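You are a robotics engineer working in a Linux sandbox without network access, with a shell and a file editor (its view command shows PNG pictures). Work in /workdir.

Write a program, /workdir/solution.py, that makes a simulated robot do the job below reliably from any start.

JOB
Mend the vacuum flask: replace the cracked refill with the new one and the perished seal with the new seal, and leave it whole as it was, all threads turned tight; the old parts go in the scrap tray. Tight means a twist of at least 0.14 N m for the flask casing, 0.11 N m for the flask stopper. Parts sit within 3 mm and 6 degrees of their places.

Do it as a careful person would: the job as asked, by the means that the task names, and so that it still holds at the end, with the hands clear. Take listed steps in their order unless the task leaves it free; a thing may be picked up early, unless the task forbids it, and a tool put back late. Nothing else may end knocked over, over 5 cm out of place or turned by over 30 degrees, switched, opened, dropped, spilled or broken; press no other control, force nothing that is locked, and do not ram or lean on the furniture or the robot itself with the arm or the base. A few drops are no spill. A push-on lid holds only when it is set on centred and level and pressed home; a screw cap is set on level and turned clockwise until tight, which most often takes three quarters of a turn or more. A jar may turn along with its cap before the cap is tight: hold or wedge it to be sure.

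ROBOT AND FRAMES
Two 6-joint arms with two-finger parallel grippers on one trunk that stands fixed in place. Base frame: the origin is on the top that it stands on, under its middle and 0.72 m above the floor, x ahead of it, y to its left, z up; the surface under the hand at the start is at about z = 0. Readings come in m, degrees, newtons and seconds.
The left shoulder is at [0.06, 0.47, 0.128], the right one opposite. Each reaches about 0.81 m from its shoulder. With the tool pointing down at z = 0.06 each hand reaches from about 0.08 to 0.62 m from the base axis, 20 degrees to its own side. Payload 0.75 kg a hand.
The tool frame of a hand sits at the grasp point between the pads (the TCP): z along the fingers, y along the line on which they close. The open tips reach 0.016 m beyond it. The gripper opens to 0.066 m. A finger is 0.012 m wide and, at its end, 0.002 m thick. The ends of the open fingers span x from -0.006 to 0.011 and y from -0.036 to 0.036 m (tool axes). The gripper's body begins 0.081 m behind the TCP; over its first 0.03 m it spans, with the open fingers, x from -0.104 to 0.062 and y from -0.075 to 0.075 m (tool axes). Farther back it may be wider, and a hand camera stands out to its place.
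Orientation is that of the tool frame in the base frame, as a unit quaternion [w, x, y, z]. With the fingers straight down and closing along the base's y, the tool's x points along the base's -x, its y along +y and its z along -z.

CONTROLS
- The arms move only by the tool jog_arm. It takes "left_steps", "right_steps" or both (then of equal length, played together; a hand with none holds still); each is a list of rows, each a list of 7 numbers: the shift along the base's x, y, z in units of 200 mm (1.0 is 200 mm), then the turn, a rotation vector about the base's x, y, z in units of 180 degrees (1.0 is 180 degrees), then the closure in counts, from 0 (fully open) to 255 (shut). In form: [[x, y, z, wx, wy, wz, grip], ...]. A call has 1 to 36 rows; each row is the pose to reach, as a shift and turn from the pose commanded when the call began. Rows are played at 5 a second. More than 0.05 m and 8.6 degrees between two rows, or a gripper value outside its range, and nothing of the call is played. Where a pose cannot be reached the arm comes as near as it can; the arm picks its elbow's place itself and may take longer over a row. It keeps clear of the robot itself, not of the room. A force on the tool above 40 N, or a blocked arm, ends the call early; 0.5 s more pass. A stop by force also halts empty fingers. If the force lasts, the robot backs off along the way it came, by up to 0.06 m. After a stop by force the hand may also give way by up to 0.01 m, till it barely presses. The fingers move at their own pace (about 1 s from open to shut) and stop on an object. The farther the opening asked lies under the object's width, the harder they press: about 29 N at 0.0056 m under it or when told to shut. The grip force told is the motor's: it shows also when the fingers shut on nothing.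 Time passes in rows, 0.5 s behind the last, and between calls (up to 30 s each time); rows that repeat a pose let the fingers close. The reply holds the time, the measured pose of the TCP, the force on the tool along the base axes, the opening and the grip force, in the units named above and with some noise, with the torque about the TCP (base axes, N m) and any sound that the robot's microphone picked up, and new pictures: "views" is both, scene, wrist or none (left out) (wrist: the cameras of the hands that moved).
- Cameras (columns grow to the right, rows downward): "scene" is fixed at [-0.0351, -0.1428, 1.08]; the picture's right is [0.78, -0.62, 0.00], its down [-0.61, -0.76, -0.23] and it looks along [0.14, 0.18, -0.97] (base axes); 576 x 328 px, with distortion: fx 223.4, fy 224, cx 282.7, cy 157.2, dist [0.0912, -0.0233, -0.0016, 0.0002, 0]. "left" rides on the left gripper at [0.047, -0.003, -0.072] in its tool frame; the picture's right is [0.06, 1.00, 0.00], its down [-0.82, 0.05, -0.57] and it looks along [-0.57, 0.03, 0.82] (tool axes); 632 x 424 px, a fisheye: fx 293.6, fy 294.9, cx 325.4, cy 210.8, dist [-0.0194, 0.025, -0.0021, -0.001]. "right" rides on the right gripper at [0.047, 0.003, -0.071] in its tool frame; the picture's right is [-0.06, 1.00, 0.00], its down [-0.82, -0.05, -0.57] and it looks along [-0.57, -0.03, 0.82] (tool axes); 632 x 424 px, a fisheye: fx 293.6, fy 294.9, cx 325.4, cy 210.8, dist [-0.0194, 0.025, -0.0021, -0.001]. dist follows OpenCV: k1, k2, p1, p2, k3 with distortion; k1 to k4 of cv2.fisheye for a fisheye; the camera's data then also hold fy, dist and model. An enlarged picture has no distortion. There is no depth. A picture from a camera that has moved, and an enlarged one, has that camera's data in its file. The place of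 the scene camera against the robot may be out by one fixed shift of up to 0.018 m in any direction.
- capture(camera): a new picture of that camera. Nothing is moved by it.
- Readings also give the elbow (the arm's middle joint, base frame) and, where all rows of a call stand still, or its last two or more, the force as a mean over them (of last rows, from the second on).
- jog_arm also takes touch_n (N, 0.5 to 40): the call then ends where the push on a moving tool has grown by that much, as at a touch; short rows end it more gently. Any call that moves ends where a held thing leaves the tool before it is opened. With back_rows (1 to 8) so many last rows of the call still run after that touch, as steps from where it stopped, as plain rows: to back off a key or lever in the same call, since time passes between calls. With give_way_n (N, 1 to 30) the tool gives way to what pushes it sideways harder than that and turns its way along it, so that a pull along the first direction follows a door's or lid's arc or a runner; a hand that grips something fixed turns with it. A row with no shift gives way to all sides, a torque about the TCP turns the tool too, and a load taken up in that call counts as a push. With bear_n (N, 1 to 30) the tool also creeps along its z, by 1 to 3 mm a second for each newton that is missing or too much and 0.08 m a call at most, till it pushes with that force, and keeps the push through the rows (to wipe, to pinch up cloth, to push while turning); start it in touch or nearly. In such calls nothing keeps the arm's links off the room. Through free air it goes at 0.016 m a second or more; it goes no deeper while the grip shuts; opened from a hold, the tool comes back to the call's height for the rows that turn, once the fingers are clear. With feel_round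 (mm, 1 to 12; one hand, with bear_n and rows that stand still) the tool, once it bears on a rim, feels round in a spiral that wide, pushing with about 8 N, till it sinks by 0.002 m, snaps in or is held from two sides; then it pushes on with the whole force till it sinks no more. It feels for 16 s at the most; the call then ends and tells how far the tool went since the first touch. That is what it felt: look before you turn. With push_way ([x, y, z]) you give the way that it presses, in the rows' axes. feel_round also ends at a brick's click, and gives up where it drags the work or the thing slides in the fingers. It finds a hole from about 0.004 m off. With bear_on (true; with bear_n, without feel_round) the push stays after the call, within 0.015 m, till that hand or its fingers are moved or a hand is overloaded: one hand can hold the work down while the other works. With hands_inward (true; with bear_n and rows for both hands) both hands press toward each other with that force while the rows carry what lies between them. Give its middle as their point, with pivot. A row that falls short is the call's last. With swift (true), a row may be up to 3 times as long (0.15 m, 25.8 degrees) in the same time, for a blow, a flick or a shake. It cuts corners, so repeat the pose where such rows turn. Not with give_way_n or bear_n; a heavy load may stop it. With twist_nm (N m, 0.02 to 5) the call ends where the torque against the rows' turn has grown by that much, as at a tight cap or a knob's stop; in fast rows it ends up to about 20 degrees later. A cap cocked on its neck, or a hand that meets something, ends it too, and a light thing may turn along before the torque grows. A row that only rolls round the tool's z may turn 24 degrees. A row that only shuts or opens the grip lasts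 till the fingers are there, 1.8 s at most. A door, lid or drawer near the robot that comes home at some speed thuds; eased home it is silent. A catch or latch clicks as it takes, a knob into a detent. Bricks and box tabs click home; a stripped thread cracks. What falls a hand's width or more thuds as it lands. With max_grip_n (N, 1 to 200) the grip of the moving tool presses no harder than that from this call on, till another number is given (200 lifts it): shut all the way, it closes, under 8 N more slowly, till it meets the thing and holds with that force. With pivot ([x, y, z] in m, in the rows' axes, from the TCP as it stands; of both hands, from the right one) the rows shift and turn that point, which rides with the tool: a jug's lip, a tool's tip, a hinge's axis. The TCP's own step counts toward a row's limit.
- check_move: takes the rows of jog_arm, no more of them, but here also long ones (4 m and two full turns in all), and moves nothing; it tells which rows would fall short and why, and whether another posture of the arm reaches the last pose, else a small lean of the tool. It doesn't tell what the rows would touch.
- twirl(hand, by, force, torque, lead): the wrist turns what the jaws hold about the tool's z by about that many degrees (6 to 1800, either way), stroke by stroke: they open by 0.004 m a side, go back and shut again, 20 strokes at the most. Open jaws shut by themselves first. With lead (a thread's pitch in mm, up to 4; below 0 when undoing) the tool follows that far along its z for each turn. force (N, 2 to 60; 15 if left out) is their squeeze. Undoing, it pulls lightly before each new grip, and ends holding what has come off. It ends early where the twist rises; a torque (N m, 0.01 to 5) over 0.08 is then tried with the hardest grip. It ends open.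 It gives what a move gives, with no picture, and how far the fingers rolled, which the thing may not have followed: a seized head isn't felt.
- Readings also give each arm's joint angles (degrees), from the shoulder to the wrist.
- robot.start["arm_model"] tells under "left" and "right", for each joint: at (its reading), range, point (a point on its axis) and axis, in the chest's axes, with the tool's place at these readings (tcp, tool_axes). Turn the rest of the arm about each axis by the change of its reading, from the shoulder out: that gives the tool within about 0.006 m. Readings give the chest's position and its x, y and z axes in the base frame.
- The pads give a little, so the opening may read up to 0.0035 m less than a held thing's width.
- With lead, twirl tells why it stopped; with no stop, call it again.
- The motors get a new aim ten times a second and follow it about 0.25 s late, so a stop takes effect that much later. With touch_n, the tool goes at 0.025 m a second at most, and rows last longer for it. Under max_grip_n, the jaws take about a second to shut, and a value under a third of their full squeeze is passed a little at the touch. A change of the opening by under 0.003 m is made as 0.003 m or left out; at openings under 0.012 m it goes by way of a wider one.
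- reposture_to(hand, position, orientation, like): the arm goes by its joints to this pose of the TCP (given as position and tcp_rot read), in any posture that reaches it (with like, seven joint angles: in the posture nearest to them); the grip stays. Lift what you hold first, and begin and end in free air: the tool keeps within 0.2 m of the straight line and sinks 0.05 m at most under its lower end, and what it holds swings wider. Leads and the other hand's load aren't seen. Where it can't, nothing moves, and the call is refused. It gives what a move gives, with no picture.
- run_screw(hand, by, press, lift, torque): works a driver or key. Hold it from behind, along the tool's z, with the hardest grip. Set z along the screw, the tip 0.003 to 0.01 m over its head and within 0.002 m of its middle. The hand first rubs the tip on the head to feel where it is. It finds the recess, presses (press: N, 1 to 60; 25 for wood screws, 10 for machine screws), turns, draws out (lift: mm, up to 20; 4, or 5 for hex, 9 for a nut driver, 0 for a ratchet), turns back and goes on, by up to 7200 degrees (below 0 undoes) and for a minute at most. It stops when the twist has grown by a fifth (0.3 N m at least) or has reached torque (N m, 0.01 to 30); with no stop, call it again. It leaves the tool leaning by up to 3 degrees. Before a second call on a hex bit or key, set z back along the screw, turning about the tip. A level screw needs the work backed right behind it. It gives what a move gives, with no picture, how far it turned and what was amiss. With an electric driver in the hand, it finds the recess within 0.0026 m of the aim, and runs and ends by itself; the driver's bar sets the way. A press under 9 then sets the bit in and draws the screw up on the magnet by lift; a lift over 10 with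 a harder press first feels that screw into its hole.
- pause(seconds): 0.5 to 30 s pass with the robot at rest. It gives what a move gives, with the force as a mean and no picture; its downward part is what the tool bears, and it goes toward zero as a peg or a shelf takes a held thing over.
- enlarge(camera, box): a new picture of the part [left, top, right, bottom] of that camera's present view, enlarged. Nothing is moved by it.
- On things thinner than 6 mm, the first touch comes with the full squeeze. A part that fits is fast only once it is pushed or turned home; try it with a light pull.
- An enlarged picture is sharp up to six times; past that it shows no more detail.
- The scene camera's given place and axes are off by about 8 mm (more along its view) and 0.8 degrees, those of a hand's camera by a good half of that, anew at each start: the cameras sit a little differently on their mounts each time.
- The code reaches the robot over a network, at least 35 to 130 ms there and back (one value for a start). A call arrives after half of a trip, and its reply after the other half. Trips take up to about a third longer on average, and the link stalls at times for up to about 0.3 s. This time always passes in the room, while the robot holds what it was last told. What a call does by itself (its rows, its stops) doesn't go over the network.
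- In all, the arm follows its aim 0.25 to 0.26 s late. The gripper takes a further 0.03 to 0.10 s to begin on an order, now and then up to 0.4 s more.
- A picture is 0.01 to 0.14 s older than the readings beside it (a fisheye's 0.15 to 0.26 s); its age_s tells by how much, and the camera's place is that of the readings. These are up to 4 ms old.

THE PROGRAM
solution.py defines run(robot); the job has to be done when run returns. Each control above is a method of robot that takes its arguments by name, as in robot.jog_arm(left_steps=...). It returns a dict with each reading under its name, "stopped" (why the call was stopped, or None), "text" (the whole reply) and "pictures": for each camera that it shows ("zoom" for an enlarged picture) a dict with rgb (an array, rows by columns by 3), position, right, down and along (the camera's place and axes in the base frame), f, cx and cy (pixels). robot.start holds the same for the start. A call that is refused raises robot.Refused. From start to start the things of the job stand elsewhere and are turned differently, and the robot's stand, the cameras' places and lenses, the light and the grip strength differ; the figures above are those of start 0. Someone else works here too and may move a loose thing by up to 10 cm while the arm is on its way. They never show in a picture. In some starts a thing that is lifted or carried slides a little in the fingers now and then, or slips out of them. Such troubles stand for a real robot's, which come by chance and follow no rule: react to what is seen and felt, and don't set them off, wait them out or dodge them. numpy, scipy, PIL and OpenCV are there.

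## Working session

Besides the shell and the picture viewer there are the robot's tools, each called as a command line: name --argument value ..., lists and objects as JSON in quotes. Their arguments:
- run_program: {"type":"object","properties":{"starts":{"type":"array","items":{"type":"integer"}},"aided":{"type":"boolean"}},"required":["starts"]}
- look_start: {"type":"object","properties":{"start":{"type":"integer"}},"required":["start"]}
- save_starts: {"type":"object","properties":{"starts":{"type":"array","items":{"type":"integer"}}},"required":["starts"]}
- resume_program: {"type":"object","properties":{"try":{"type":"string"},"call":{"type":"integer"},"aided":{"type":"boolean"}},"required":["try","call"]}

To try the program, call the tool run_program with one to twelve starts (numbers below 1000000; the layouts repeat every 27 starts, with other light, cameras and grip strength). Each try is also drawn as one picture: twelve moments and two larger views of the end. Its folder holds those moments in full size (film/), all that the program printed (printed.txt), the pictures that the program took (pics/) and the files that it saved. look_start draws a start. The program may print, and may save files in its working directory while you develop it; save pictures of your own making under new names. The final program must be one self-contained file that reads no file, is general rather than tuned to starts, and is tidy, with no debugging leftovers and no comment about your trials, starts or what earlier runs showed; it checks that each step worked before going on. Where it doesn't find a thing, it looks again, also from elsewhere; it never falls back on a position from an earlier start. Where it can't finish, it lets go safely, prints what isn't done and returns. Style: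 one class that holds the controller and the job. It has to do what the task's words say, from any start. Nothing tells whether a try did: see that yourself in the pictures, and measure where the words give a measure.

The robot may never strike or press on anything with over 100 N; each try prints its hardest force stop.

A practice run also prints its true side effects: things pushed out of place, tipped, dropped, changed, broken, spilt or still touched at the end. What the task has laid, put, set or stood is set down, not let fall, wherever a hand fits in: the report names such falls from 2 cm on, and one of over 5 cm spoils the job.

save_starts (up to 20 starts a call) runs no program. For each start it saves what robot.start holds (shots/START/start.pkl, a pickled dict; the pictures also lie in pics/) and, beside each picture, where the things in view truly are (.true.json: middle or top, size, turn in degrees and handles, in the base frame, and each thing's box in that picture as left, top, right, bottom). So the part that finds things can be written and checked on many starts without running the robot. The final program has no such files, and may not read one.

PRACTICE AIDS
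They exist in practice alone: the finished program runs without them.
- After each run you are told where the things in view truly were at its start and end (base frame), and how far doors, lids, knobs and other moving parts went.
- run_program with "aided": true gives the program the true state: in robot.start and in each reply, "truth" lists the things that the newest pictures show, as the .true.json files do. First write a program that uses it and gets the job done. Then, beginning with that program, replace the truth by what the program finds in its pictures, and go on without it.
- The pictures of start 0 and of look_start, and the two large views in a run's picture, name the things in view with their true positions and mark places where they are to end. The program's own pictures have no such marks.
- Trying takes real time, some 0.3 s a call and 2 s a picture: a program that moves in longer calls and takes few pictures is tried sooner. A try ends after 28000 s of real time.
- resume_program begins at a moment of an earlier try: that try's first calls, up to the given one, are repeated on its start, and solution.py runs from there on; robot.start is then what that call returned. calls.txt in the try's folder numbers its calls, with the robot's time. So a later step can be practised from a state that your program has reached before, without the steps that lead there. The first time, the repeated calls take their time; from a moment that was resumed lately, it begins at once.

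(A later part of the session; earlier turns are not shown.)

```bash
cd /workdir; cat src/g_skills.py
```

```text
    # ---- Handling ----

    def hold(self, hand, thing, base, axis=UP, shape=None, square=False):
        """Notes that the hand carries a part whose base is there; the pads square up one that hangs between them."""
        shape, (point, axes) = shape or thing.shape, self.pose(hand)
        base, axis = (base - point) @ axes, axis @ axes
        if square and not shape.aside.any():
            base, axis = base * [1, 0, 1], unit(axis * [1, 0, 1])
        end = min(shape.radius, shape.height / 2)
        middles = base + np.outer(np.linspace(end, shape.height - end, 5), axis) + PINCH
        hand.load = Record(thing=thing, shape=shape, base=base, axis=axis,
                           balls=np.column_stack([middles, [shape.radius] * 5]))

    def check_load(self, hand):
        """Makes sure that the load is still there, and sees whether it has slid or swung in the fingers."""
        shape = hand.load.shape
        self.require(self.feels(hand, shape), f"the {hand.load.thing.name} has slipped from the fingers")
        if not self.sight_load(hand, hand, shape.height if shape is REFILL else shape.grip):
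            self.sight_slid_load(hand)

    @staticmethod
    def load_dip(hand):
        """How far the fingers dip when the load is upright."""
        dip = np.degrees(np.arctan2(-hand.load.axis[2], -hand.load.axis[0]))
        return 90 if abs(dip - 90) < 12 else dip

    def feels(self, hand, shape):
        """Whether the fingers are shut on something as wide as this part."""
        return hand.closure == SHUT and shape.widths[0] < self.opening(hand) < shape.widths[1]

    def carries(self, hand, thing):
        return hand.load is not None and hand.load.thing is thing

    def held_foot(self):
        return self.load_pose(self.holder)[0]

    def upright(self, hand, base, axes):
        """The hand's pose, in about this attitude, that has the load upright with its base at a place."""
        axes = turned(np.cross(axes @ hand.load.axis, UP)) @ axes
        return base - axes @ hand.load.base, axes

    def at_work(self, roll=0):
        """The worker's attitude over the work spot, clear of the holder."""
        return attitude(self.work.bearing + 180 + roll)

    def park(self, hand, may_ask=True):
        """Takes the hand back to its own side; true if it had to move."""
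        point = np.array([0.22, 0.4 * hand.mirror, SAFE_HEIGHT])
        away = np.linalg.norm(self.pose(hand)[0] - point) > 0.03
        if away:
            self.travel(hand, point, attitude(-90 * hand.mirror), may_ask)
        return away

    def make_way_for(self, hand):
        """Parks the other hand unless that is at work on something; true if it has moved."""
        other = self.other(hand)
        return not other.load and other.closure == OPEN and self.park(other, may_ask=False)

    def find(self, hand, thing, axes=None, dips=ANY_DIP):
        """Brings the hand over a standing thing and measures its place; one that is not there is searched for."""
        for _ in range(3):
            if thing.standing:
                facing = self.plan_pick(hand, thing, dips).axes if axes is None else axes
                self.travel(hand, self.way_in(thing, facing)[0], facing)
                if self.measure(hand, thing):
                    return
            self.search(hand, thing)
            if thing.lying:
                self.pick_fallen(hand, thing)
                self.put_aside(hand)
        raise RuntimeError(f"the {thing.name} can't be made out")

    def reach_round(self, hand, thing, axes):
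        """Takes the open fingers from over a thing that was just found down to where they grip it."""
        self.travel(hand, self.way_in(thing, axes)[0], axes)
        self.settle(hand, self.way_in(thing, axes)[1], axes, 0.0015)
        self.require(self.measure(hand, thing), f"the {thing.name} is no longer in its place")
        self.grip(hand, thing.shape.gape)
        self.settle(hand, self.way_in(thing, axes)[1], axes)
        self.go_straight(hand, self.way_in(thing, axes)[2], axes, step=0.01 if thing.shape.aside.any() else 0.02)

    def lift(self, hand, thing, base, axis=UP):
        """Shuts the fingers on a thing whose base is there and lifts it a little."""
        self.grip(hand, 0, thing.shape.squeeze)
        self.require(self.feels(hand, thing.shape), f"the fingers missed the {thing.name}")
        self.hold(hand, thing, base, axis, square=True)
        thing.standing, thing.lying = False, None
        self.rise(hand, self.pose(hand)[0][2] + 0.02)

    def pick(self, hand, thing, dips=(90,)):
        """Takes a standing thing that was just found."""
        plan = self.plan_pick(hand, thing, dips)
        self.require(plan.risk < 6, f"there is no room to take the {thing.name}")
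        self.reach_round(hand, thing, plan.axes)
        self.lift(hand, thing, thing.place)

    def pick_fallen(self, hand, thing):
        """Takes a part that lies on its side, with the fingers leaning toward its base so that it can be stood up."""
        shape, found = thing.shape, thing.lying
        dips = np.tile([120, 110, 100, 90], 2)
        alongs = np.repeat([shape.grip, 0.085], 4) - shape.height / 2
        grips = found.middle + np.outer(alongs, found.axis) - 0.007 * UP
        risks = self.risk(hand, grips, attitude(bearing_of(found.axis), dips)) + 0.01 * (120 - dips) - 10 * alongs
        best = risks.argmin()
        self.require(risks[best] < 12, f"there is no room to take the fallen {thing.name}")
        self.travel(hand, grips[best] + 0.1 * UP, attitude(bearing_of(found.axis), dips[best]))
        for height in (shape.radius + 0.02, 0):
            ends = found.middle + np.outer([-0.5, 0.5], found.axis * shape.height)
            found = match_fallen(self.close_up(hand, ends, shape.radius + 0.015), shape, found.middle, found.axis)
            self.debug_fallen(thing, [found])
            self.require(found.share > 0.25, f"the fallen {thing.name} is no longer in its place")
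            grip = found.middle + found.axis * alongs[best] - 0.007 * UP
            axes = attitude(bearing_of(found.axis), dips[best])
            self.settle(hand, grip + (shape.radius + 0.02) * UP, axes)
            self.go_straight(hand, grip + height * UP, axes)
        self.lift(hand, thing, found.middle - found.axis * shape.height / 2, found.axis)
        self.rise(hand, 0.1)

    def lift_off(self, hand):
        """Takes a load that is over the flask straight up till it is seen to be clear of it."""
        for _ in range(5):
            base = self.load_pose(hand)[0]
            short = self.flask.shape.height + 0.024 - base[2]
            if not self.flask.standing or apart(base, self.flask.place) > 0.03 or short < 0.008:
                return
            aim = self.flask.place + UP * (base[2] + short)
            self.go_straight(hand, *self.upright(hand, aim, self.pose(hand)[1]), 0.004)
            self.check_load(hand)

    def withdraw(self, hand, height):
        """Takes open fingers up to a height; from round a wide part they first step aside, so as not to brush it."""
        point, axes = self.pose(hand)
        if any(thing.standing and thing.shape.stand_back and apart(point, thing.place) < 0.012
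               and point[2] < thing.shape.height for thing in self.things):
            self.go_straight(hand, point + 0.024 * np.cross(UP, axes[:, 1]) + 0.008 * UP, axes, 0.004, 0.03)
        self.rise(hand, height)

    def let_go(self, hand, width=None):
        """Opens the fingers and takes them up clear of the load; a seal that clings to one is stripped off it."""
        shape, (base, axis), (point, axes) = hand.load.shape, self.load_pose(hand), self.pose(hand)
        clear = base[2] + shape.height * max(axis[2], 0) + 0.025 + 0.05 * np.hypot(*axis[:2])
        self.grip(hand, width or shape.gape)
        hand.load = None
        self.withdraw(hand, clear)
        for _ in range(3 if shape.aside.any() else 0):
            self.grip(hand, 0, shape.squeeze)
            if not self.feels(hand, shape):
                break
            self.debug_clings(hand)
            self.go_straight(hand, point + 0.004 * UP, axes)
            self.grip(hand, shape.gape)
            self.push_down(hand, point - 0.007 * UP, axes, step=0.002)
            self.withdraw(hand, clear)
        self.grip(hand, WIDEST)

    def bring(self, hand, base, axes):
        """Carries the load till it hangs upright with its base at a place, and checks it there."""
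        self.travel(hand, *self.upright(hand, base, axes))
        self.check_load(hand)
        self.require(self.load_pose(hand)[1][2] > 0.98, f"the {hand.load.thing.name} has swung in the fingers")

    def set_down(self, hand, plan):
        """Carries the load to the planned spot and stands it there."""
        thing = hand.load.thing
        self.bring(hand, plan.spot + 0.025 * UP, plan.axes)
        point, axes = self.upright(hand, plan.spot, plan.axes)
        for force in (4, 10):
            bears = self.push_down(hand, np.r_[point[:2], max(point[2] - 0.05, -0.002)], axes, force)
            if self.load_pose(hand)[0][2] < 0.008:
                break
        self.require(bears and self.feels(hand, hand.load.shape), f"the {thing.name} didn't meet the table")
        self.put(thing, self.load_pose(hand)[0] * [1, 1, 0], 0.003)
        self.let_go(hand)

    def put_aside(self, hand, good=0.0):
        """Stands the load where it is out of the way and easily taken again."""
        self.lift_off(hand)
        self.set_down(hand, self.choose_spot(hand, self.load_pose(hand)[0], self.hindrance, good))

    def make_room(self, *things):
        """The worker moves those of the waiting parts that stand in the way of the work, or are hard to take."""
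        hand = self.worker
        for thing in things:
            if not thing.standing:
                self.find(hand, thing)
            if self.waiting_risks(self.work)[thing.name] > self.moving_risk(thing):
                self.find(hand, thing)
                self.pick(hand, thing, ANY_DIP)
                self.put_aside(hand)

    def fetch(self, thing):
        """The worker takes a waiting part from straight above; one that stands or sits badly is moved first."""
        hand = self.worker
        self.take_hold(FOOT_HOLD, self.flask)
        if self.carries(hand, thing) and (self.load_dip(hand) != 90 or hand.load.base[2] > thing.shape.grip + 0.015):
            self.put_aside(hand)
        if self.carries(hand, thing):
            return
        self.find(hand, thing)
        if self.plan_pick(hand, thing).risk > self.plan_pick(hand, thing, ANY_DIP).risk + 2 * MOVING_RISK:
            self.pick(hand, thing, ANY_DIP)
            self.put_aside(hand)
            self.find(hand, thing)
        if not self.holder.load:
            self.make_room(thing)
            self.take_hold(FOOT_HOLD, self.flask)
            self.find(hand, thing)
        self.require(self.holder.load, "the holder had to leave the flask")
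        self.pick(hand, thing)

    def arrange(self):
        """Stands the flask where both hands can work on it, and the waiting parts out of their way."""
        hand, flask = self.worker, self.flask
        if hand.load:
            self.put_aside(hand)
        for thing in [part for part in self.waiting() if not part.standing] + [flask]:
            self.find(hand, thing)
        self.work = self.choose_work_spot()
        if apart(self.work.spot, flask.place) > 0.005:
            self.pick(hand, flask, ANY_DIP)
            flask.place[:] = self.work.spot
            self.set_down(hand, Record(**vars(self.plan_pick(hand, flask, [self.load_dip(hand)])), spot=self.work.spot))
        self.make_room(*self.waiting())
        self.find(hand, flask, self.at_work())
        self.require(apart(flask.place, self.work.spot) < 0.015, "the flask is not on the work spot")

    def take_hold(self, hold, thing):
        """Has the holder grip a part of the flask, after the worker has seen to it that this stands well."""
        hand, flask = self.worker, self.flask
        if self.carries(self.holder, thing):
            return
        in_order = all(part.standing for part in self.waiting()) and not hand.load
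        if in_order:
            self.find(hand, flask, self.at_work() if self.holder.load else None)
        if not in_order or apart(flask.place, self.work.spot) > 0.015:
            self.back_out()
            self.arrange()
        if flask.shape is not SEALED:
            self.park(hand)
        self.take_from_side(hold, thing)

    def take_from_side(self, hold, thing):
        """The holder looks at what stands on the work spot, comes in level and grips a part of it."""
        hand, flask, way = self.holder, self.flask, toward(self.work.bearing)
        axes = attitude(self.work.bearing, hold.dip)
        self.back_out()
        first, second, last = (UP * (hold.height + up) - back * way for back, up in SIDE_WAY)
        self.travel(hand, flask.place + first, axes)
        self.require(self.measure(hand, flask), "the flask is no longer in its place")
        self.settle(hand, flask.place + second, axes, 0.0015)
        self.require(self.measure(hand, flask), "the flask is no longer in its place")
        self.go_straight(hand, flask.place + last, axes)
        self.grip(hand, 0, hold.shape.squeeze)
        self.require(self.feels(hand, hold.shape), f"the holder missed the {thing.name}")
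        self.lean_down(hand)
        if flask.shape is FOOT:
            self.measure(hand, flask)
        self.hold(hand, thing, flask.place + UP * hold.base, shape=hold.shape)
        self.holder_rest = self.joints(hand)

    def back_out(self):
        """If the holder is at the flask, it opens and leaves the way it came."""
        hand = self.holder
        point, axes = self.pose(hand)
        if apart(point, self.flask.place) < 0.04 and point[2] < 0.16:
            self.grip(hand, WIDEST)
            hand.load = None
            self.go_straight(hand, point - 0.065 * toward(self.work.bearing) + 0.025 * UP, axes, 0.004, 0.03)

    def send_holder_off(self):
        """The holder leaves the flask for its own side, so that nothing is hidden by it or leans on it."""
        if self.work:
            self.back_out()
            self.make_way_for(self.worker)

    def swing_back(self, way):
        """With the worker's fingers open round the casing, the holder rights the foot and the worker swings back."""
        hand, flask = self.worker, self.flask
        self.grip(hand, WIDEST)
        if apart(self.pose(hand)[0], flask.place) > 0.012 or self.pose(hand)[0][2] > FLASK.grip + 0.025:
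            self.put(self.casing, flask.place + UP * (CASING_SEAT + self.casing_height() - self.closed_height), 0.002)
            self.casing.standing = False
            self.reach_round(hand, self.casing, self.at_work())
        if np.linalg.norm(self.pose(self.holder, self.holder_rest)[0] - self.pose(self.holder)[0]) > 0.0025:
            self.glide(self.holder, *self.pose(self.holder, self.holder_rest))
< truncated lines 287-390 >
...ay(views, 0.035, 0.15)
        self.require(self.in_tray(thing, views), f"the {thing.name} is not in the tray")

    # ---- The job ----

    def look_around(self):
        for hand in self.hands:
            self.rise(hand, SAFE_HEIGHT - 0.02)
            self.find_own_fingers(hand)
            self.park(hand)
        for stations in (STATIONS, MORE_STATIONS):
            for hand in self.hands:
                self.overviews += self.survey(hand, stations)
                self.park(hand)
            self.take_stock()
            missing = [thing.name for thing in (self.flask, self.refill, self.seal) if not thing.standing]
            missing += ["scrap tray"] * int(self.tray.merit < 0.1)
            if not missing:
                break
        self.require(not missing, "not found: " + ", ".join(missing))
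        self.holder, self.worker = sorted(self.hands, key=lambda hand: self.reach_of(hand, self.tray.place))

    def grip_flask(self):
        self.arrange()
        self.take_from_side(FOOT_HOLD, self.flask)
        self.closed_height = self.casing_height()

    def pull_casing(self):
        """Tries whether light pulls lift the casing from the foot; the worker then carries it."""
        hand, holder, flask = self.worker, self.holder, self.flask
        if not self.feels(hand, CASING):
            self.swing_back(0)
            self.grip(hand, 0)
        point, axes = self.pose(hand)
        self.nudge(hand, UP * 0.02, step=0.004)
        height = self.casing_height()
        if height < self.closed_height + 0.01:
            self.nudge(hand, -UP * 0.02, step=0.004)
            return False
        # If it was the foot that slid up in the holder's fingers, a second pull shows that, and it is taken anew.
        self.nudge(hand, UP * 0.022, step=0.004)
        if self.casing_height(0.08) < height + 0.005 or not self.feels(holder, FOOT):
            self.nudge(hand, -UP * 0.022, step=0.004)
            self.grip(holder, WIDEST)
            self.settle(holder, *self.pose(holder, self.holder_rest))
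            self.push_down(hand, point - 0.01 * UP, axes)
            self.grip(holder, 0)
            self.lean_down(holder)
            return False
        self.hold(hand, self.casing, self.pose(hand)[0] - UP * (FLASK.grip - THREAD_START), square=True)
        flask.shape = SEALED
        self.put(flask, flask.place, 0.003)
        self.lean_down(holder)
        return True

    def unscrew_casing(self):
        """Turns the casing off stroke by stroke, till it can be lifted."""
        self.take_hold(FOOT_HOLD, self.flask)
        for _ in range(24):
            loose = self.casing_height() > self.closed_height + 0.004
            if loose and self.pull_casing():
                return
            self.stroke(1, twist_nm=0.35 if loose else 2.0)
        raise RuntimeError("the casing doesn't come off")

    def park_casing(self):
        hand = self.worker
        if self.flask.shape is FLASK:
            self.unscrew_casing()
        if self.carries(hand, self.casing):
            self.put_aside(hand, self.hindrance())
        else:
            self.make_room(self.casing)

    def pull_old_seal(self):
        """The holder keeps the old refill down while the worker pulls the seal off its neck."""
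        hand, flask = self.worker, self.flask
        if flask.shape is SEALED:
            self.take_hold(REFILL_HOLD, self.old_refill)
            axes = self.at_work()
            self.reach_round(hand, flask, axes)
            self.grip(hand, 0)
            self.require(self.feels(hand, OLD_SEAL), "the fingers missed the perished seal")
            point, (held, held_axes) = self.pose(hand)[0], self.pose(self.holder)
            for _ in range(14):
                self.glide(self.holder, held - 0.002 * UP, held_axes)
                self.glide(hand, point + 0.007 * UP, axes)
                pulled = (self.pose(hand)[0] - point - self.pose(self.holder)[0] + held)[2]
                if pulled > 0.0045:
                    break
            self.settle(self.holder, held, held_axes, 0.002)
            self.require(pulled > 0.0045, "the perished seal doesn't come off")
            self.hold(hand, self.old_seal, flask.place + UP * SEAL_SEAT + self.pose(hand)[0] - point)
            flask.shape = UNSEALED
        if hand.load:
            self.pass_on(self.old_seal, ANY_DIP, 2 * MOVING_RISK)
        self.place_tray([view for view in self.overviews if view.hand is self.holder], 0, 0.03)
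        self.tray_side = min((1, -1), key=lambda side: self.plan_tray(REFILL_LINES[0] * side, 0, 100).risk
                             + self.plan_tray(SEAL_LINES[0] * side, 90, 90).risk)

    def pass_on(self, thing, dips, at_most=np.inf):
        """The worker stands its load where the holder can take it at one of these dips, unless that costs more."""
        hand = self.worker
        self.lift_off(hand)
        self.set_down(hand, self.choose_spot(
            hand, self.flask.place, lambda: min(self.plan_pick(self.holder, thing, dips, others=[]).risk, at_most)))

    def take_for_scrap(self, thing, dips):
        """Gets an old part into the holder's hand from wherever it is; false if it turns up in the tray."""
        holder, worker = self.holder, self.worker
        if not holder.load and not worker.load:
            nearest = min(self.hands, key=lambda hand: self.reach_of(hand, thing.place))
            if not thing.standing:
                self.search(nearest, thing)
            if not (thing.standing or thing.lying):
                return False
            if thing.lying:
                self.pick_fallen(nearest, thing)
            elif self.plan_pick(holder, thing, dips, others=[]).risk > 2 * MOVING_RISK:
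                self.find(worker, thing)
                self.pick(worker, thing, ANY_DIP)
        if worker.load:
            self.pass_on(thing, dips)
        self.park(worker)
        if not holder.load:
            self.find(holder, thing, dips=dips)
            self.pick(holder, thing, dips)
        return True

    def scrap_old_refill(self):
        hand, flask = self.holder, self.flask
        if flask.shape is UNSEALED:
            self.take_hold(REFILL_HOLD, self.old_refill)
            flask.shape = FOOT
        if self.take_for_scrap(self.old_refill, (10, 30)):
            self.lift_off(hand)
            self.lay_in_tray(REFILL_LINES, 0)
        if (self.old_refill.place - self.tray.place) @ toward(self.tray.bearing + 90) * self.tray_side < -0.005:
            self.tray_side *= -1

    def scrap_old_seal(self):
        if self.take_for_scrap(self.old_seal, ANY_DIP):
            self.lay_in_tray(SEAL_LINES, 90)

    def fit_new_refill(self):
        hand, flask = self.worker, self.flask
        self.refitting = True
        if flask.shape is FOOT:
            self.fetch(self.refill)
            self.bring(hand, flask.place + UP * 0.075, self.at_work())
            self.lower_on_foot(SOCKET_FLOOR, self.at_work())
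            self.let_go(hand)
            flask.shape = UNSEALED
        self.confirm(self.refill, FOOT)

    def confirm(self, thing, without):
        """The worker makes sure that a part which it has just fitted is there, and measures the flask with it."""
        hand, flask = self.worker, self.flask
        self.put(flask, flask.place, 0.002)
        self.travel(hand, self.way_in(flask, self.at_work())[0], self.at_work())
        self.require(self.has_on(hand, thing, without), f"the {thing.name} is not on the flask")
        self.require(self.measure(hand, flask), f"the {thing.name} doesn't sit as it should")

    def lower_on_neck(self):
        """Sets the new seal on the refill's neck, which it looks at past the seal."""
        hand, flask, axes = self.worker, self.flask, self.at_work()
        for offset in ([0, 0, 0], [0, 0, 0], [0.0012, 0, 0], [-0.0012, 0, 0], [0, 0.0012, 0], [0, -0.0012, 0]):
            self.lift_off(hand)
            self.bring(hand, flask.place + UP * 0.183, axes)
            self.measure(hand, flask)
            self.go_straight(hand, *self.upright(hand, flask.place + offset + UP * 0.163, axes), step=0.01)
            self.push_down(hand, *self.upright(hand, flask.place + offset + UP * SEAL_SEAT, axes), step=0.002)
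            self.check_load(hand)
            base, axis = self.load_pose(hand)
            self.debug_neck(base, axis)
            if base[2] < SEAL_SEAT + 0.0073 and axis[2] > 0.99:
                return
        raise RuntimeError("the new seal doesn't go onto the neck")

    def fit_new_seal(self):
        hand, flask = self.worker, self.flask
        if flask.shape is UNSEALED:
            self.fetch(self.seal)
            self.lower_on_neck()
            self.let_go(hand)
            flask.shape = SEALED
        self.require(any(self.press_top(0.029, force, roll) < 0.0013 for force, roll in ((17, 0), (27, 30), (27, -30))),
                     "the new seal doesn't go home")
        self.confirm(self.seal, UNSEALED)

    def put_casing_on(self):
        hand, flask, axes = self.worker, self.flask, self.at_work(STROKE / 2)
        if flask.shape is FLASK:
            return
        self.fetch(self.casing)
        self.lift_off(hand)
        self.bring(hand, flask.place + UP * 0.185, axes)
        self.settle(hand, *self.upright(hand, flask.place + UP * 0.178, axes))
        self.require(not self.push_down(hand, *self.upright(hand, flask.place + UP * 0.14, axes), step=0.006),
                     "the casing meets the seal")
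        self.go_straight(hand, *self.upright(hand, flask.place + UP * 0.08, axes), 0.002)
        self.check_load(hand)
        self.lower_on_foot(THREAD_START, axes)
        self.nudge(hand, -0.003 * UP)
        self.roll(hand, -STROKE)
        self.put(flask, self.load_pose(hand)[0] * [1, 1, 0], 0.001)
        flask.shape, hand.load = FLASK, None

    def tighten_casing(self):
        """Turns the casing down till the twist rises, and then in small steps against its stop."""
        self.put_casing_on()
        self.take_hold(FOOT_HOLD, self.flask)
        tight = any(self.stroke(-1, twist_nm=0.2) and self.nip_up() for _ in range(30))
        self.require(tight, "the casing doesn't get tight")
        if self.casing_height() > self.closed_height + 0.0018:
            self.unscrew_casing()
            raise RuntimeError("the casing got tight before it was home")

    def finish(self):
        """Checks that the flask stands whole with its cup home, and takes the hands clear."""
        hand, flask = self.worker, self.flask
        self.grip(hand, WIDEST)
        self.withdraw(hand, FLASK.height + HOVER)
        self.put(flask, flask.place, 0.003)
        self.find(hand, flask, self.at_work())
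        self.require(self.press_top(0.03, 12) < 0.002, "the cup stands proud")
        self.back_out()
        self.put(flask, flask.place, 0.003)
        self.find(hand, flask, self.at_work())
        for hand in (self.worker, self.holder):
            self.park(hand)

    def has_on(self, hand, thing, without):
        """Looks whether a part is on the flask, or whether that has the given shape without it, and notes which."""
        flask = self.flask
        view = self.close_up(hand, flask.place + np.outer([0, thing.stage.height + 0.01], UP), 0.04)
        shares = [match(view, shape, flask.place, UP, loosely(0.004, 1.5)).share for shape in (thing.stage, without)]
        self.debug_stage(view, thing, shares)
        flask.shape = without if shares[1] > max(shares[0], 0.55) else thing.stage
        thing.place[:] = flask.place
        return flask.shape is thing.stage

    def recover(self):
        """After a step went wrong: takes empty hands up and clear, and notes what has left the fingers."""
        self.call("pause", seconds=1.0)
        for hand in self.hands:
            if hand.load and self.feels(hand, hand.load.shape):
                continue
            lost, base = (hand.load.thing, self.load_pose(hand)[0]) if hand.load else (None, None)
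            hand.load = None
            if hand is self.holder and self.work:
                self.back_out()
            self.grip(hand, WIDEST if self.opening(hand) > 0.03 else 0.022)
            self.withdraw(hand, FLASK.height + 0.03)
            self.grip(hand, WIDEST)
            if lost:
                print(f"The {lost.name} has left the {hand.side} hand.")
                over_flask = lost.stage and apart(base, self.flask.place) < 0.025
                if over_flask:
                    self.travel(hand, *self.lookout(hand))
                if not (over_flask and self.has_on(hand, lost, self.flask.shape)):
                    lost.place[:] = base * [1, 1, 0]
                    self.send_holder_off()

    def lookout(self, hand):
        """A pose from which the hand sees the whole flask, even with its casing loose."""
        if hand is self.worker:
            return self.flask.place + 0.25 * UP + 0.03 * toward(self.work.bearing), self.at_work()
        return self.flask.place + 0.14 * UP - 0.09 * toward(self.work.bearing), attitude(self.work.bearing, 45)

    def set_loads_down(self):
        for hand in self.hands:
            if hand.load:
                self.put_aside(hand)

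    def give_up(self):
        """Sets down what the hands carry, right below them if need be, and takes them clear."""
        if self.work:
            self.back_out()
        self.attempt(self.set_loads_down, 2)
        for hand in self.hands:
            if hand.load:
                point, axes = self.pose(hand)
                self.push_down(hand, point * [1, 1, 0], axes, step=0.006)
                self.let_go(hand)
        for hand in self.hands:
            self.park(hand)

    def attempt(self, step, tries=4):
        """Runs a step, and again after recovering if it fails; true once it has worked."""
        for _ in range(tries):
            try:
                if self.in_trouble:
                    self.recover()
                self.in_trouble = False
                step()
                return True
            except Exception as trouble:
                print(f"{step.__name__}: {trouble}")
                self.debug_trouble()
                self.in_trouble = True
        return False

    def mend(self):
        scrapping = [self.scrap_old_refill, self.scrap_old_seal]
        steps = [self.look_around, self.grip_flask, self.unscrew_casing, self.park_casing, self.pull_old_seal,
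                 *scrapping, self.fit_new_refill, self.fit_new_seal, self.put_casing_on, self.tighten_casing,
                 self.finish]
        for step in list(steps):
            if self.attempt(step):
                steps.remove(step)
                continue
            self.attempt(self.give_up, 2)
            # The flask can still be mended with an old part astray.
            if step not in scrapping or self.flask.shape is not FOOT:
                break
        print("Not done: " + ", ".join(step.__name__ for step in steps) if steps else "The flask is mended.")
```

```bash
cd /workdir; sed -n 275,400p src/g_skills.py
```

```text
            self.make_way_for(self.worker)

    def swing_back(self, way):
        """With the worker's fingers open round the casing, the holder rights the foot and the worker swings back."""
        hand, flask = self.worker, self.flask
        self.grip(hand, WIDEST)
        if apart(self.pose(hand)[0], flask.place) > 0.012 or self.pose(hand)[0][2] > FLASK.grip + 0.025:
            self.put(self.casing, flask.place + UP * (CASING_SEAT + self.casing_height() - self.closed_height), 0.002)
            self.casing.standing = False
            self.reach_round(hand, self.casing, self.at_work())
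        if np.linalg.norm(self.pose(self.holder, self.holder_rest)[0] - self.pose(self.holder)[0]) > 0.0025:
            self.glide(self.holder, *self.pose(self.holder, self.holder_rest))
            self.lean_down(self.holder)
        self.settle(hand, self.casing_middle(), self.at_work(-way * STROKE / 2), 0.0015)

    def stroke(self, way, **options):
        """One turn of the worker's wrist on the casing: way 1 undoes it, -1 does it up; true if a twist ended it."""
        self.swing_back(way)
        twisted = self.roll(self.worker, way * STROKE, **options)
        self.require(self.feels(self.worker, CASING) and self.feels(self.holder, FOOT), "a hand has lost the flask")
        return twisted

    def nip_up(self):
        """Turns the casing on in small steps; true once it stands against its stop."""
        hand, twists = self.worker, [0.0]
        self.swing_back(-1)
        while len(twists) < 32 and (len(twists) < 10 or max(twists[-3:]) > TIGHT):
            self.roll(hand, -2 if twists[-1] < HOME_TWIST else 0)
            twists.append(self.reading[hand.side + "_wrist_torque"][2])
            if np.mean(twists[-2:]) > HOME_TWIST - 0.02 or sum(twist > 1.6 * TIGHT for twist in twists) > 14:
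                self.debug_twists(twists)
                self.roll(hand, 2)
                print(f"The casing is tight at {twists[-1]:.2f} N m.")
                return True
        self.debug_twists(twists)
        return False

    def lower_on_foot(self, seat, axes):
        """Lowers the worker's load from just over the held foot to its seat, steered by the holder's camera."""
        hand, name = self.worker, self.worker.load.thing.name
        for offset in (0, 0.001, -0.001, 0.002, -0.002):
            miss = offset * toward(self.work.bearing)
            for height in (0.052, 0.044):
                self.settle(hand, *self.upright(hand, self.held_foot() + miss + UP * height, axes))
                self.require(self.sight_load(self.holder, hand, 0.045), f"the {name} can't be seen over the foot")
            self.push_down(hand, *self.upright(hand, self.held_foot() + miss + UP * (seat - 0.004), axes), force=6)
            if self.load_pose(hand)[0][2] - self.held_foot()[2] < seat + 0.0025:
                return
            self.rise(hand, self.pose(hand)[0][2] + 0.012)
        raise RuntimeError(f"the {name} doesn't go home on the foot")

    def press_top(self, width, force, roll=0):
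        """Presses on top of the flask with the fingertips; tells how much higher than it should it stands then."""
        hand, top, axes = self.worker, self.flask.place + UP * self.flask.shape.height, self.at_work(roll)
        self.grip(hand, width)
        self.settle(hand, top + 0.01 * UP, axes)
        self.push_down(hand, top - 0.006 * UP, axes, force)
        proud = self.pose(hand)[0][2] - top[2]
        self.rise(hand, top[2] + max(proud, 0) + HOVER)
        self.grip(hand, WIDEST)
        return proud

    def place_tray(self, views, least, most):
        """Finds the tray in these views; its new place counts if that is between so far from the old one."""
        found = find_tray([self.place_view(view) for view in views], apart(map_points(), self.tray.place) < most)
        if found.merit > 0.12 and apart(found.place, self.tray.place) >= least:
            found.bearing += 180 * round((self.tray.bearing - found.bearing) / 180)
            self.tray = found

    def tray_in_place(self):
        """Whether the holder, from just over the tray, sees its dark rim wherever that should show."""
        light, seen = from_above(self.overview(self.holder), "light", TRAY_RIM - 0.004)
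        rim = seen & (np.abs(gap_to_tray(self.tray, map_points()) + 0.003) < 0.002)
        missing = rim & (cv2.erode(light, np.ones((7, 7))) > -0.4)
        self.debug_rim(missing.sum(), rim.sum())
        return missing.sum() <= 0.1 * rim.sum()

    def over_tray(self, aside, turn):
        """Takes the holder's load over a line along the tray; gives the hand's pose in which it would rest there."""
        hand, load = self.holder, self.holder.load
        plan = self.plan_tray(aside * self.tray_side, turn, 90 * (load.shape is REFILL) + self.load_dip(hand))
        axis = plan.axes @ load.axis
        middle = plan.spot + UP * (load.shape.height / 2 * abs(axis[2]) + load.shape.radius * np.hypot(*axis[:2]))
        point = middle - axis * load.shape.height / 2 - plan.axes @ load.base
        self.travel(hand, point + 0.055 * UP, plan.axes)
        self.settle(hand, point + 0.055 * UP, plan.axes, 0.002)
        return point, plan.axes

    def lower_in_tray(self, point, axes):
        """The holder lowers its load into the tray; true if it rests on the floor, else it is lifted again."""
        hand, load = self.holder, self.holder.load
        for height, force, step in ((0.02, 4, 0.006), (-0.012, 4, 0.003), (-0.012, 10, 0.003)):
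            bears = self.push_down(hand, point + height * UP, axes, force, step)
            self.require(self.feels(hand, load.shape), f"the {load.thing.name} has slipped from the fingers")
            if bears and self.pose(hand)[0][2] < point[2] + 0.012:
                return True
        self.rise(hand, point[2] + 0.06)
        self.check_load(hand)
        return False

    def lay_in_tray(self, asides, turn):
        """The holder lays its load on the first of these lines along the tray that is free, and sees it lie there."""
        hand, thing, shape = self.holder, self.holder.load.thing, self.holder.load.shape
        for doubted in (False, True):
            self.over_tray(asides[0], turn)
            if doubted or not self.tray_in_place():
                print("Looking for the scrap tray.")
                self.place_tray(self.look_round(hand, self.tray.place), 0.012, 0.15)
            if any(self.lower_in_tray(*self.over_tray(aside, turn)) for aside in asides):
                break
        else:
            raise RuntimeError(f"the {thing.name} doesn't get down to the floor of the tray")
        thing.place[:] = self.pose(hand)[0] * [1, 1, 0]
        self.let_go(hand, min(shape.gape, 2 * shape.radius + 0.012))
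        views = self.survey(hand, STATIONS[:4])
        self.place_tray(views, 0.035, 0.15)
        self.require(self.in_tray(thing, views), f"the {thing.name} is not in the tray")

    # ---- The job ----

    def look_around(self):
        for hand in self.hands:
            self.rise(hand, SAFE_HEIGHT - 0.02)
            self.find_own_fingers(hand)
            self.park(hand)
        for stations in (STATIONS, MORE_STATIONS):
```

```bash
cd /workdir; sed -n 1,330p src/e_ctrl.py
```

```text
class FlaskMender:
    """The controller of both arms, and the job."""

    def __init__(self, robot):
        self.robot = robot
        self.reading = dict(robot.start)
        # What is believed of both arms' errors and of the things' places, and the covariance of that.
        self.belief = np.zeros(24 + 3 * len(THINGS))
        self.doubt = np.diag(np.r_[ERROR_SIZE, ERROR_SIZE, np.zeros(3 * len(THINGS))] ** 2)
        self.hands = []
        for first, side, mirror in ((0, "left", 1), (12, "right", -1)):
            self.hands.append(Record(
                side=side, mirror=mirror, slots=np.arange(first, first + 12), errors=self.belief[first:first + 12],
                tips_seen=(FINGERTIPS - CAMERA_AT[side]) @ CAMERA_AXES[side], lens=robot.start["pictures"][side],
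                closure=OPEN, load=None, last_look=np.zeros(6), slack=np.zeros(6)))
        self.things = []
        for first, (name, shape, stage) in zip(range(24, len(self.belief), 3), THINGS):
            self.things.append(Record(name=name, shape=shape, stage=stage, slots=np.arange(first, first + 3),
                                      place=self.belief[first:first + 3], standing=False, lying=None))
        self.flask, self.casing, self.refill, self.seal, self.old_refill, self.old_seal = self.things
        self.overviews, self.random = [], np.random.default_rng(0)
        self.in_trouble = self.refitting = False
        self.worker = self.holder = self.work = self.holder_rest = self.closed_height = self.tray_side = None
        self.tray = self.bare = self.clutter = self.off_table = None

    # ---- Readings and the model of the arms ----

    def call(self, control, **arguments):
        reply = getattr(self.robot, control)(**arguments)
        self.reading.update(reply)
        return reply

    @staticmethod
    def require(condition, complaint):
        if not condition:
            raise RuntimeError(complaint)

    def other(self, hand):
        return self.hands[hand is self.hands[0]]

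    def opening(self, hand):
        return self.reading[hand.side + "_opening"]

    def read_pose(self, hand):
        w, x, y, z = self.reading[hand.side + "_tcp_rot"]
        return np.array(self.reading[hand.side + "_position"]), Rotation.from_quat([x, y, z, w]).as_matrix()

    def joints(self, hand):
        """The joint angles as read, sharpened by the finer reading of the tool's pose."""
        told = np.radians(np.delete(self.reading[hand.side + "_joint angles"], 2))
        sharp = inverse(hand.side, *self.read_pose(hand), told[3])
        return sharp if np.abs(sharp - told).max() < 0.03 else told

    def pose(self, hand, joints=None, errors=None):
        """Where the pinch point truly is, and the tool's true axes."""
        joints = self.joints(hand) if joints is None else joints
        errors = hand.errors if errors is None else errors
        tcp, axes = forward(hand.side, joints + errors[:6])[:2]
        return tcp + errors[6:9] + axes @ PINCH, axes

    def solve(self, hand, point, axes, forearm_roll=0.0):
        """The joint readings that truly put the pinch point there; NaN where the arm can't."""
        joints = inverse(hand.side, point - axes @ PINCH - hand.errors[6:9], axes, forearm_roll) - hand.errors[:6]
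        within = ((joints > JOINT_LOW) & (joints < JOINT_HIGH)).all(-1, keepdims=True)
        return np.where(within, joints, np.nan)

    def camera(self, hand, joints, errors=None):
        errors = hand.errors if errors is None else errors
        point, axes = self.pose(hand, joints, errors)
        camera_axes = axes @ turned(errors[9:]) @ CAMERA_AXES[hand.side]
        return point + axes @ (FINGERTIPS - PINCH) - camera_axes @ hand.tips_seen, camera_axes

    def load_pose(self, hand):
        """The base and the axis of what the hand holds."""
        point, axes = self.pose(hand)
        return point + axes @ hand.load.base, axes @ hand.load.axis

    def fresh_view(self, hand, picture):
        view = make_view(picture)
        view.hand, view.joints, view.opening, view.load = hand, self.joints(hand), self.opening(hand), hand.load
        return self.place_view(view)

    def place_view(self, view):
        """Gives a view the true place of its camera, and of the fingers, the load and the post in front of it."""
        hand, load = view.hand, view.load
        view.eye, view.axes = self.camera(hand, view.joints)
        point, axes = self.pose(hand, view.joints)
        corners = FINGER + FINGERTIPS - PINCH + [0, view.opening / 2, 0]
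        shaft = SHAFT_FOOT + grid([-0.03, 0.03], [-0.03, 0.03]).reshape(-1, 1, 3) + np.outer([0.04, 0.6], SHAFT_WAY)
        solids = [point + (corners * [1, side, 1]) @ axes.T for side in (-1, 1)] + [shaft.reshape(-1, 3)]
        if load:
            ring = load.base + load.shape.radius * toward(np.arange(0, 360, 30))[:, :2] @ across(load.axis)
            solids.append(point + np.vstack([ring, ring + load.axis * load.shape.height]) @ axes.T)
        view.screens = [ConvexHull(solid).equations - [0, 0, 0, 0.0005] for solid in solids]
        return view

    # ---- Plain moves ----

    def play(self, hand, poses, closure=None, **options):
        """Sets the fingers and takes the tool through poses (as read), one to a row; true if a twist ended that."""
        tcp, axes = self.read_pose(hand)
        poses = [pose for pair in zip([(tcp, axes), *poses], poses) for pose in poses_between(*pair, 0.048, 0.145)]
        if closure is not None:
            hand.closure, poses = closure, [(tcp, axes), *poses]
        postures = inverse(hand.side, *map(np.array, zip((tcp, axes), *poses)), self.joints(hand)[3])
        for change in np.nan_to_num(np.diff(postures, axis=0)):
            hand.slack = np.clip(hand.slack + change, -JOINT_PLAY, JOINT_PLAY)
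        for first in range(0, len(poses), 36):
            part = poses[first:first + 36]
            rows = [np.r_[(p - tcp) / 0.2, turn_between(axes, a) / np.pi].tolist() + [hand.closure] for p, a in part]
            stopped = self.call("jog_arm", **{hand.side + "_steps": rows}, views="none", **options)["stopped"]
            if stopped:
                self.require("torque grew" in stopped, stopped)
                return True
            tcp, axes = part[-1]
        return False

    def nudge(self, hand, shift, turn=(0, 0, 0), step=0.02):
        """Shifts and turns the tool along a straight line; returns both as one vector."""
        tcp, axes = self.read_pose(hand)
        self.play(hand, poses_between((tcp, axes), (tcp + shift, turned(turn) @ axes), step, 0.12))
        return np.r_[shift, turn]

    def glide(self, hand, point, axes, step=0.02):
        """Heads straight for a true pose. A joint that turns back is asked for its play on top."""
        now = self.joints(hand)
        change = inverse(hand.side, point - axes @ PINCH - hand.errors[6:9], axes, now[3]) - hand.errors[:6] - now
        self.require(np.isfinite(change).all(), f"the {hand.side} hand can't reach its aim")
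        change += (np.sign(change) * JOINT_PLAY - hand.slack) * np.minimum(1, np.abs(change) / np.radians(0.15)) ** 2
        (tcp, start), (aim, end) = forward(hand.side, now)[:2], forward(hand.side, now + change)[:2]
        return self.nudge(hand, aim - tcp, turn_between(start, end), step)

    def settle(self, hand, point, axes, within=0.001):
        """Goes to a true pose nearby and works off what the soft joints leave over."""
        for _ in range(6):
            now, now_axes = self.pose(hand)
            miss, askew = np.linalg.norm((point - now) * [1, 1, 0.6]), np.linalg.norm(turn_between(now_axes, axes))
            if miss < within and askew < 6 * within + 0.003:
                return
            self.glide(hand, point, axes)

    def go_straight(self, hand, point, axes, within=0.001, step=0.02):
        """A straight way in short stretches, each of which corrects the last one's drift."""
        start = self.pose(hand)[0]
        count = int(np.linalg.norm(point - start) / step) + 1
        for k in range(1, count + 1):
            self.glide(hand, start + (point - start) * k / count, axes, step / 3)
        self.settle(hand, point, axes, within)

    def rise(self, hand, height):
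        """Takes the pinch straight up to a height, or as near to that as the arm reaches."""
        point, axes = self.pose(hand)
        rises = np.linspace(0, height - point[2], 16)
        reachable = np.isfinite(self.solve(hand, point + np.outer(rises, UP), axes, self.joints(hand)[3])).all(-1)
        rise = rises[reachable].max(initial=0)
        if rise > 0.004:
            self.go_straight(hand, point + rise * UP, axes, 0.004, 0.03)

    def push_down(self, hand, point, axes, force=4, step=0.003):
        """Lowers the pinch toward a point; true if it bears on something with that force first. It then eases off."""
        free, push, stalls, strain = 5.0, 0.0, 0, np.zeros(6)
        while self.pose(hand)[0][2] > point[2] + 0.0005:
            height = self.pose(hand)[0][2]
            if stalls < 2 and push < free + 8:
                strain += self.glide(hand, np.r_[point[:2], height - step], axes)
            else:
                strain += self.nudge(hand, -0.0025 * UP)
            push = self.reading[hand.side + "_ft_force"][2]
            if height - self.pose(hand)[0][2] > step / 2 and push < free + 4:
                free, stalls, strain = max(push, 0), 0, np.zeros(6)
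                continue
            stalls += 1
            if push - free > force + 10 * (stalls == 1) or push > 32 or stalls > 5 + force / 1.5:
                self.nudge(hand, -0.8 * strain[:3], -0.8 * strain[3:], 0.005)
                return True
        return False

    def lean_down(self, hand):
        """Leans lightly on a standing thing that the hand holds, as the joints might else creep and lift it."""
        for _ in range(7):
            if self.reading[hand.side + "_ft_force"][2] < 4:
                self.nudge(hand, -0.003 * UP)

    def grip(self, hand, width, force=200):
        """Opens the fingers to a width or, with none, shuts them on what is between them."""
        self.play(hand, [self.read_pose(hand)], closure_for(width), max_grip_n=force)

    def roll(self, hand, degrees, **options):
        """Grips hard and turns the last joint alone, anticlockwise above zero; true if a twist ended that."""
        tcp, axes = self.read_pose(hand)
        angles = np.radians(np.r_[np.linspace(0, degrees, int(abs(degrees) / 6) + 2)[1:], degrees])
        return self.play(hand, [(tcp, axes @ about(2, -angle)) for angle in angles], SHUT, max_grip_n=200, **options)

    # ---- Keeping clear ----

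    def balls(self, hand, joints, load=None):
        """Balls (x, y, z, radius) that cover the hand, its load and, last of all, nine for the arm."""
        tcp, axes, elbow, wrist = forward(hand.side, joints + hand.errors[:6])
        finger = FINGER_BALLS + [0, WIDEST / 2, 0, 0]
        local = np.vstack([finger, finger * [1, -1, 1, 1], HAND_BALLS] + ([] if load is None else [load.balls]))
        middles = [tcp[..., None, :] + np.einsum("...ij,kj->...ki", axes, local[:, :3])]
        for start, end, shares in ((wrist, elbow, [0.15, 0.3, 0.45, 0.6, 0.8]),
                                   (elbow, SHOULDER[hand.side], [0, 0.2, 0.4, 0.6])):
            middles.append(start[..., None, :] + (end - start)[..., None, :] * np.array(shares)[:, None])
        middles = np.concatenate(middles, -2) + hand.errors[6:9]
        radii = np.r_[local[:, 3], [0.04] * 5, [0.055] * 4]
        return np.concatenate([middles, np.broadcast_to(radii[:, None], middles.shape[:-1] + (1,))], -1)

    def room_at(self, points, ignore=(), clutter=True):
        """The distance of points from the wall, the post, the tray, the job's things and whatever else is there."""
        gaps = [FARTHEST - points[..., 0], gap_to_cylinder(points, SHAFT_FOOT, POST_RADIUS, POST_HEIGHT),
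                np.linalg.norm(np.cross(points - SHAFT_FOOT, SHAFT_WAY), axis=-1) - SHAFT_RADIUS]
        gaps += [gap_to_cylinder(points, thing.place, thing.shape.radius, thing.place[2] + thing.shape.height)
                 for thing in self.things if thing.standing and thing.name not in [other.name for other in ignore]]
        if self.tray is not None:
            gaps.append(gap_to_prism(gap_to_tray(self.tray, points), points, TRAY_RIM))
        if self.clutter is not None and clutter:
            gaps.append(gap_to_prism(on_map(self.clutter, points), points, CLUTTER_HEIGHT))
        return np.min(gaps, 0)

    def clearance(self, hand, joints, ignore=(), load=None, others=None, table=False):
        """The least gap round the arm in each of these postures; -1 for one that it can't take.

        others are the balls of the other arm; left out, that arm counts where it now is.
        """
        balls = self.balls(hand, joints, load)
        middles, radii = balls[..., :3], balls[..., 3]
        gaps = self.room_at(middles, ignore)
        for side, shoulder in SHOULDER.items():
            part = slice(0, -9 if side == hand.side else None)
            for radius, height in ((0.105, 0.02), (0.097, 0.17)):
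                beside = gap_to_cylinder(middles[..., part, :], shoulder, radius, height)
                gaps[..., part] = np.minimum(gaps[..., part], beside)
        other = self.other(hand)
        others = self.balls(other, self.joints(other), other.load) if others is None else others
        if len(others):
            gaps_between = cdist(np.nan_to_num(middles).reshape(-1, 3), others[:, :3]) - others[:, 3]
            gaps = np.minimum(gaps, gaps_between.min(1).reshape(gaps.shape))
        if table:
            gaps = np.minimum(gaps, middles[..., 2] + 0.016)
        return np.nan_to_num((gaps - radii).min(-1), nan=-1.0)

    def rate_routes(self, hand, routes):
        """The cost and the least gap of routes, each given by the joint angles at its five corners."""
        legs = np.diff(routes, axis=1)
        postures = routes[:, :-1, None] + legs[:, :, None] * np.linspace(0.04, 1, 25)[:, None]
        gaps = self.clearance(hand, postures, load=hand.load, table=True)
        lengths = np.linalg.norm(legs * [1, 1, 1, 0.5, 0.5, 0.2], axis=-1)
        # With its wrist straight the arm keeps less closely to its way.
        straight = np.abs(postures[..., 4]) < STRAIGHT_WRIST
        tight = 8 * risk_of(gaps - 0.01 * straight) + 2 * straight
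        costs = lengths.sum(1) + (tight.mean(2) * (lengths + 0.1)).sum(1) + 0.3 * tight.max((1, 2))
        # A load travels low, where a slip does least harm; an empty hand passes over whatever may have been moved.
        corners = self.pose(hand, routes)[0]
        heights, span = corners[:, 1:4, 2].mean(1), apart(corners[0, 0], corners[0, -1])
        costs += 8 * heights if hand.load else 60 * np.maximum(0.23 - heights, 0) * max(0, span - 0.06)
        return costs + 30 * np.maximum(corners[..., 2].max(1) - SAFE_HEIGHT - 0.04, 0), gaps.min((1, 2))

    def plan_route(self, hand, goal):
        """The corners of a short way to the goal that keeps well clear of everything, and its least gap."""
        start = self.joints(hand)
        ends, end_axes = self.pose(hand, np.array([start, goal]))
        middle, middle_axes = self.pose(hand, (start + goal) / 2)
        detours = grid(*[[0, -0.06, 0.06, -0.13, 0.13]] * 2).reshape(-1, 3)
        routes = []
        for level in (0, 0.05, 0.1, 0.15, 0.19, 0.23, 0.27, 0.3, 0.33):
            raised = np.vstack([ends, middle + detours])
            raised[:, 2] = np.maximum(raised[:, 2], level)
            corners = self.solve(hand, raised, np.concatenate([end_axes, [middle_axes] * len(detours)]))
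            corners[:2] = np.where(np.isnan(corners[:2]), [start, goal], corners[:2])
            routes += [[start, corners[0], via, corners[1], goal]
                       for via in [corners[:2].mean(0), *corners[2:]] if not np.isnan(via).any()]
        routes = np.array(routes)
        costs, gaps = self.rate_routes(hand, routes)
        end_gaps = self.clearance(hand, np.array([start, goal]), load=hand.load, table=True)
        # If the best of those is tighter than its ends, its corners are shifted at random till it isn't.
        for spread in (0.25, 0.25, 0.15, 0.15, 0.08, 0.08):
            if gaps[costs.argmin()] > min(0.018, end_gaps.min() - 0.002):
                break
            routes = np.tile(routes[np.argsort(costs)[:5]], (40, 1, 1))
            shifts = self.random.normal(size=(195, 3, 6)) * [0.4, 0.6, 0.6, 1, 1, 1] * spread
            shifts *= self.random.random((195, 3, 1)) < 0.5
            routes[5:, 1:4] = np.clip(routes[5:, 1:4] + shifts, JOINT_LOW, JOINT_HIGH)
            costs, gaps = self.rate_routes(hand, routes)
        # A way may begin closer to something than it should, as long as it leads off from there.
        return routes[costs.argmin()], gaps[costs.argmin()] - min(0, end_gaps[0])

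    def postures_along(self, hand, corners):
        """Joint angles along a route, one set for each row."""
        postures, pace = [], 0.02 if hand.load else 0.04
        for start, end in zip(corners[:-1], corners[1:]):
            tcps, turns = forward(hand.side, np.linspace(start, end, 41))[:2]
            shift = np.linalg.norm(np.diff(tcps, axis=0), axis=1).max()
            turn = max(np.linalg.norm(turn_between(a, b)) for a, b in zip(turns[:-1], turns[1:]))
            count = int(np.ceil(max(40 * shift / pace, 40 * turn / 0.13, np.abs(end - start).max() / 0.15) - 0.02))
            postures += list(np.linspace(start, end, count + 1)[1:])
        return postures

    def is_at(self, hand, point, axes, within):
        now, now_axes = self.pose(hand)
        return np.linalg.norm(now - point) < within and np.linalg.norm(turn_between(now_axes, axes)) < 7 * within

    def travel(self, hand, point, axes, may_ask=True):
        """Takes the hand through free air to a true pose; where it is tight, it may ask the other to make way."""
        if self.is_at(hand, point, axes, 0.008):
            return
        goal = self.solve(hand, point, axes)
        if np.isnan(goal).any():
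            goal = self.solve(hand, point, axes, np.pi)
        self.require(np.isfinite(goal).all(), f"the {hand.side} hand can't reach its aim")
        for _ in range(4):
            route, gap = self.plan_route(hand, goal)
            if gap < 0.012 and may_ask and self.make_way_for(hand):
                route, gap = self.plan_route(hand, goal)
            self.require(gap > -0.006, f"the {hand.side} hand has no free way")
            self.follow(hand, self.postures_along(hand, route))
            if self.is_at(hand, point, axes, 0.035):
                return
            # Where the arm has found no way on, it may find one from a little higher up.
            now, now_axes = self.pose(hand)
            higher = self.solve(hand, now + 0.02 * UP, now_axes, self.joints(hand)[3])
            if self.clearance(hand, higher, load=hand.load) > 0.015:
                self.rise(hand, now[2] + 0.02)
        raise RuntimeError(f"the {hand.side} hand doesn't get to its aim")

    def follow(self, hand, postures):
        """Takes the arm through postures in rows, and by its joints where the wrist has to pass through straight."""
        postures = [posture for posture in postures[:-1] if abs(posture[4]) > STRAIGHT_WRIST] + postures[-1:]
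```

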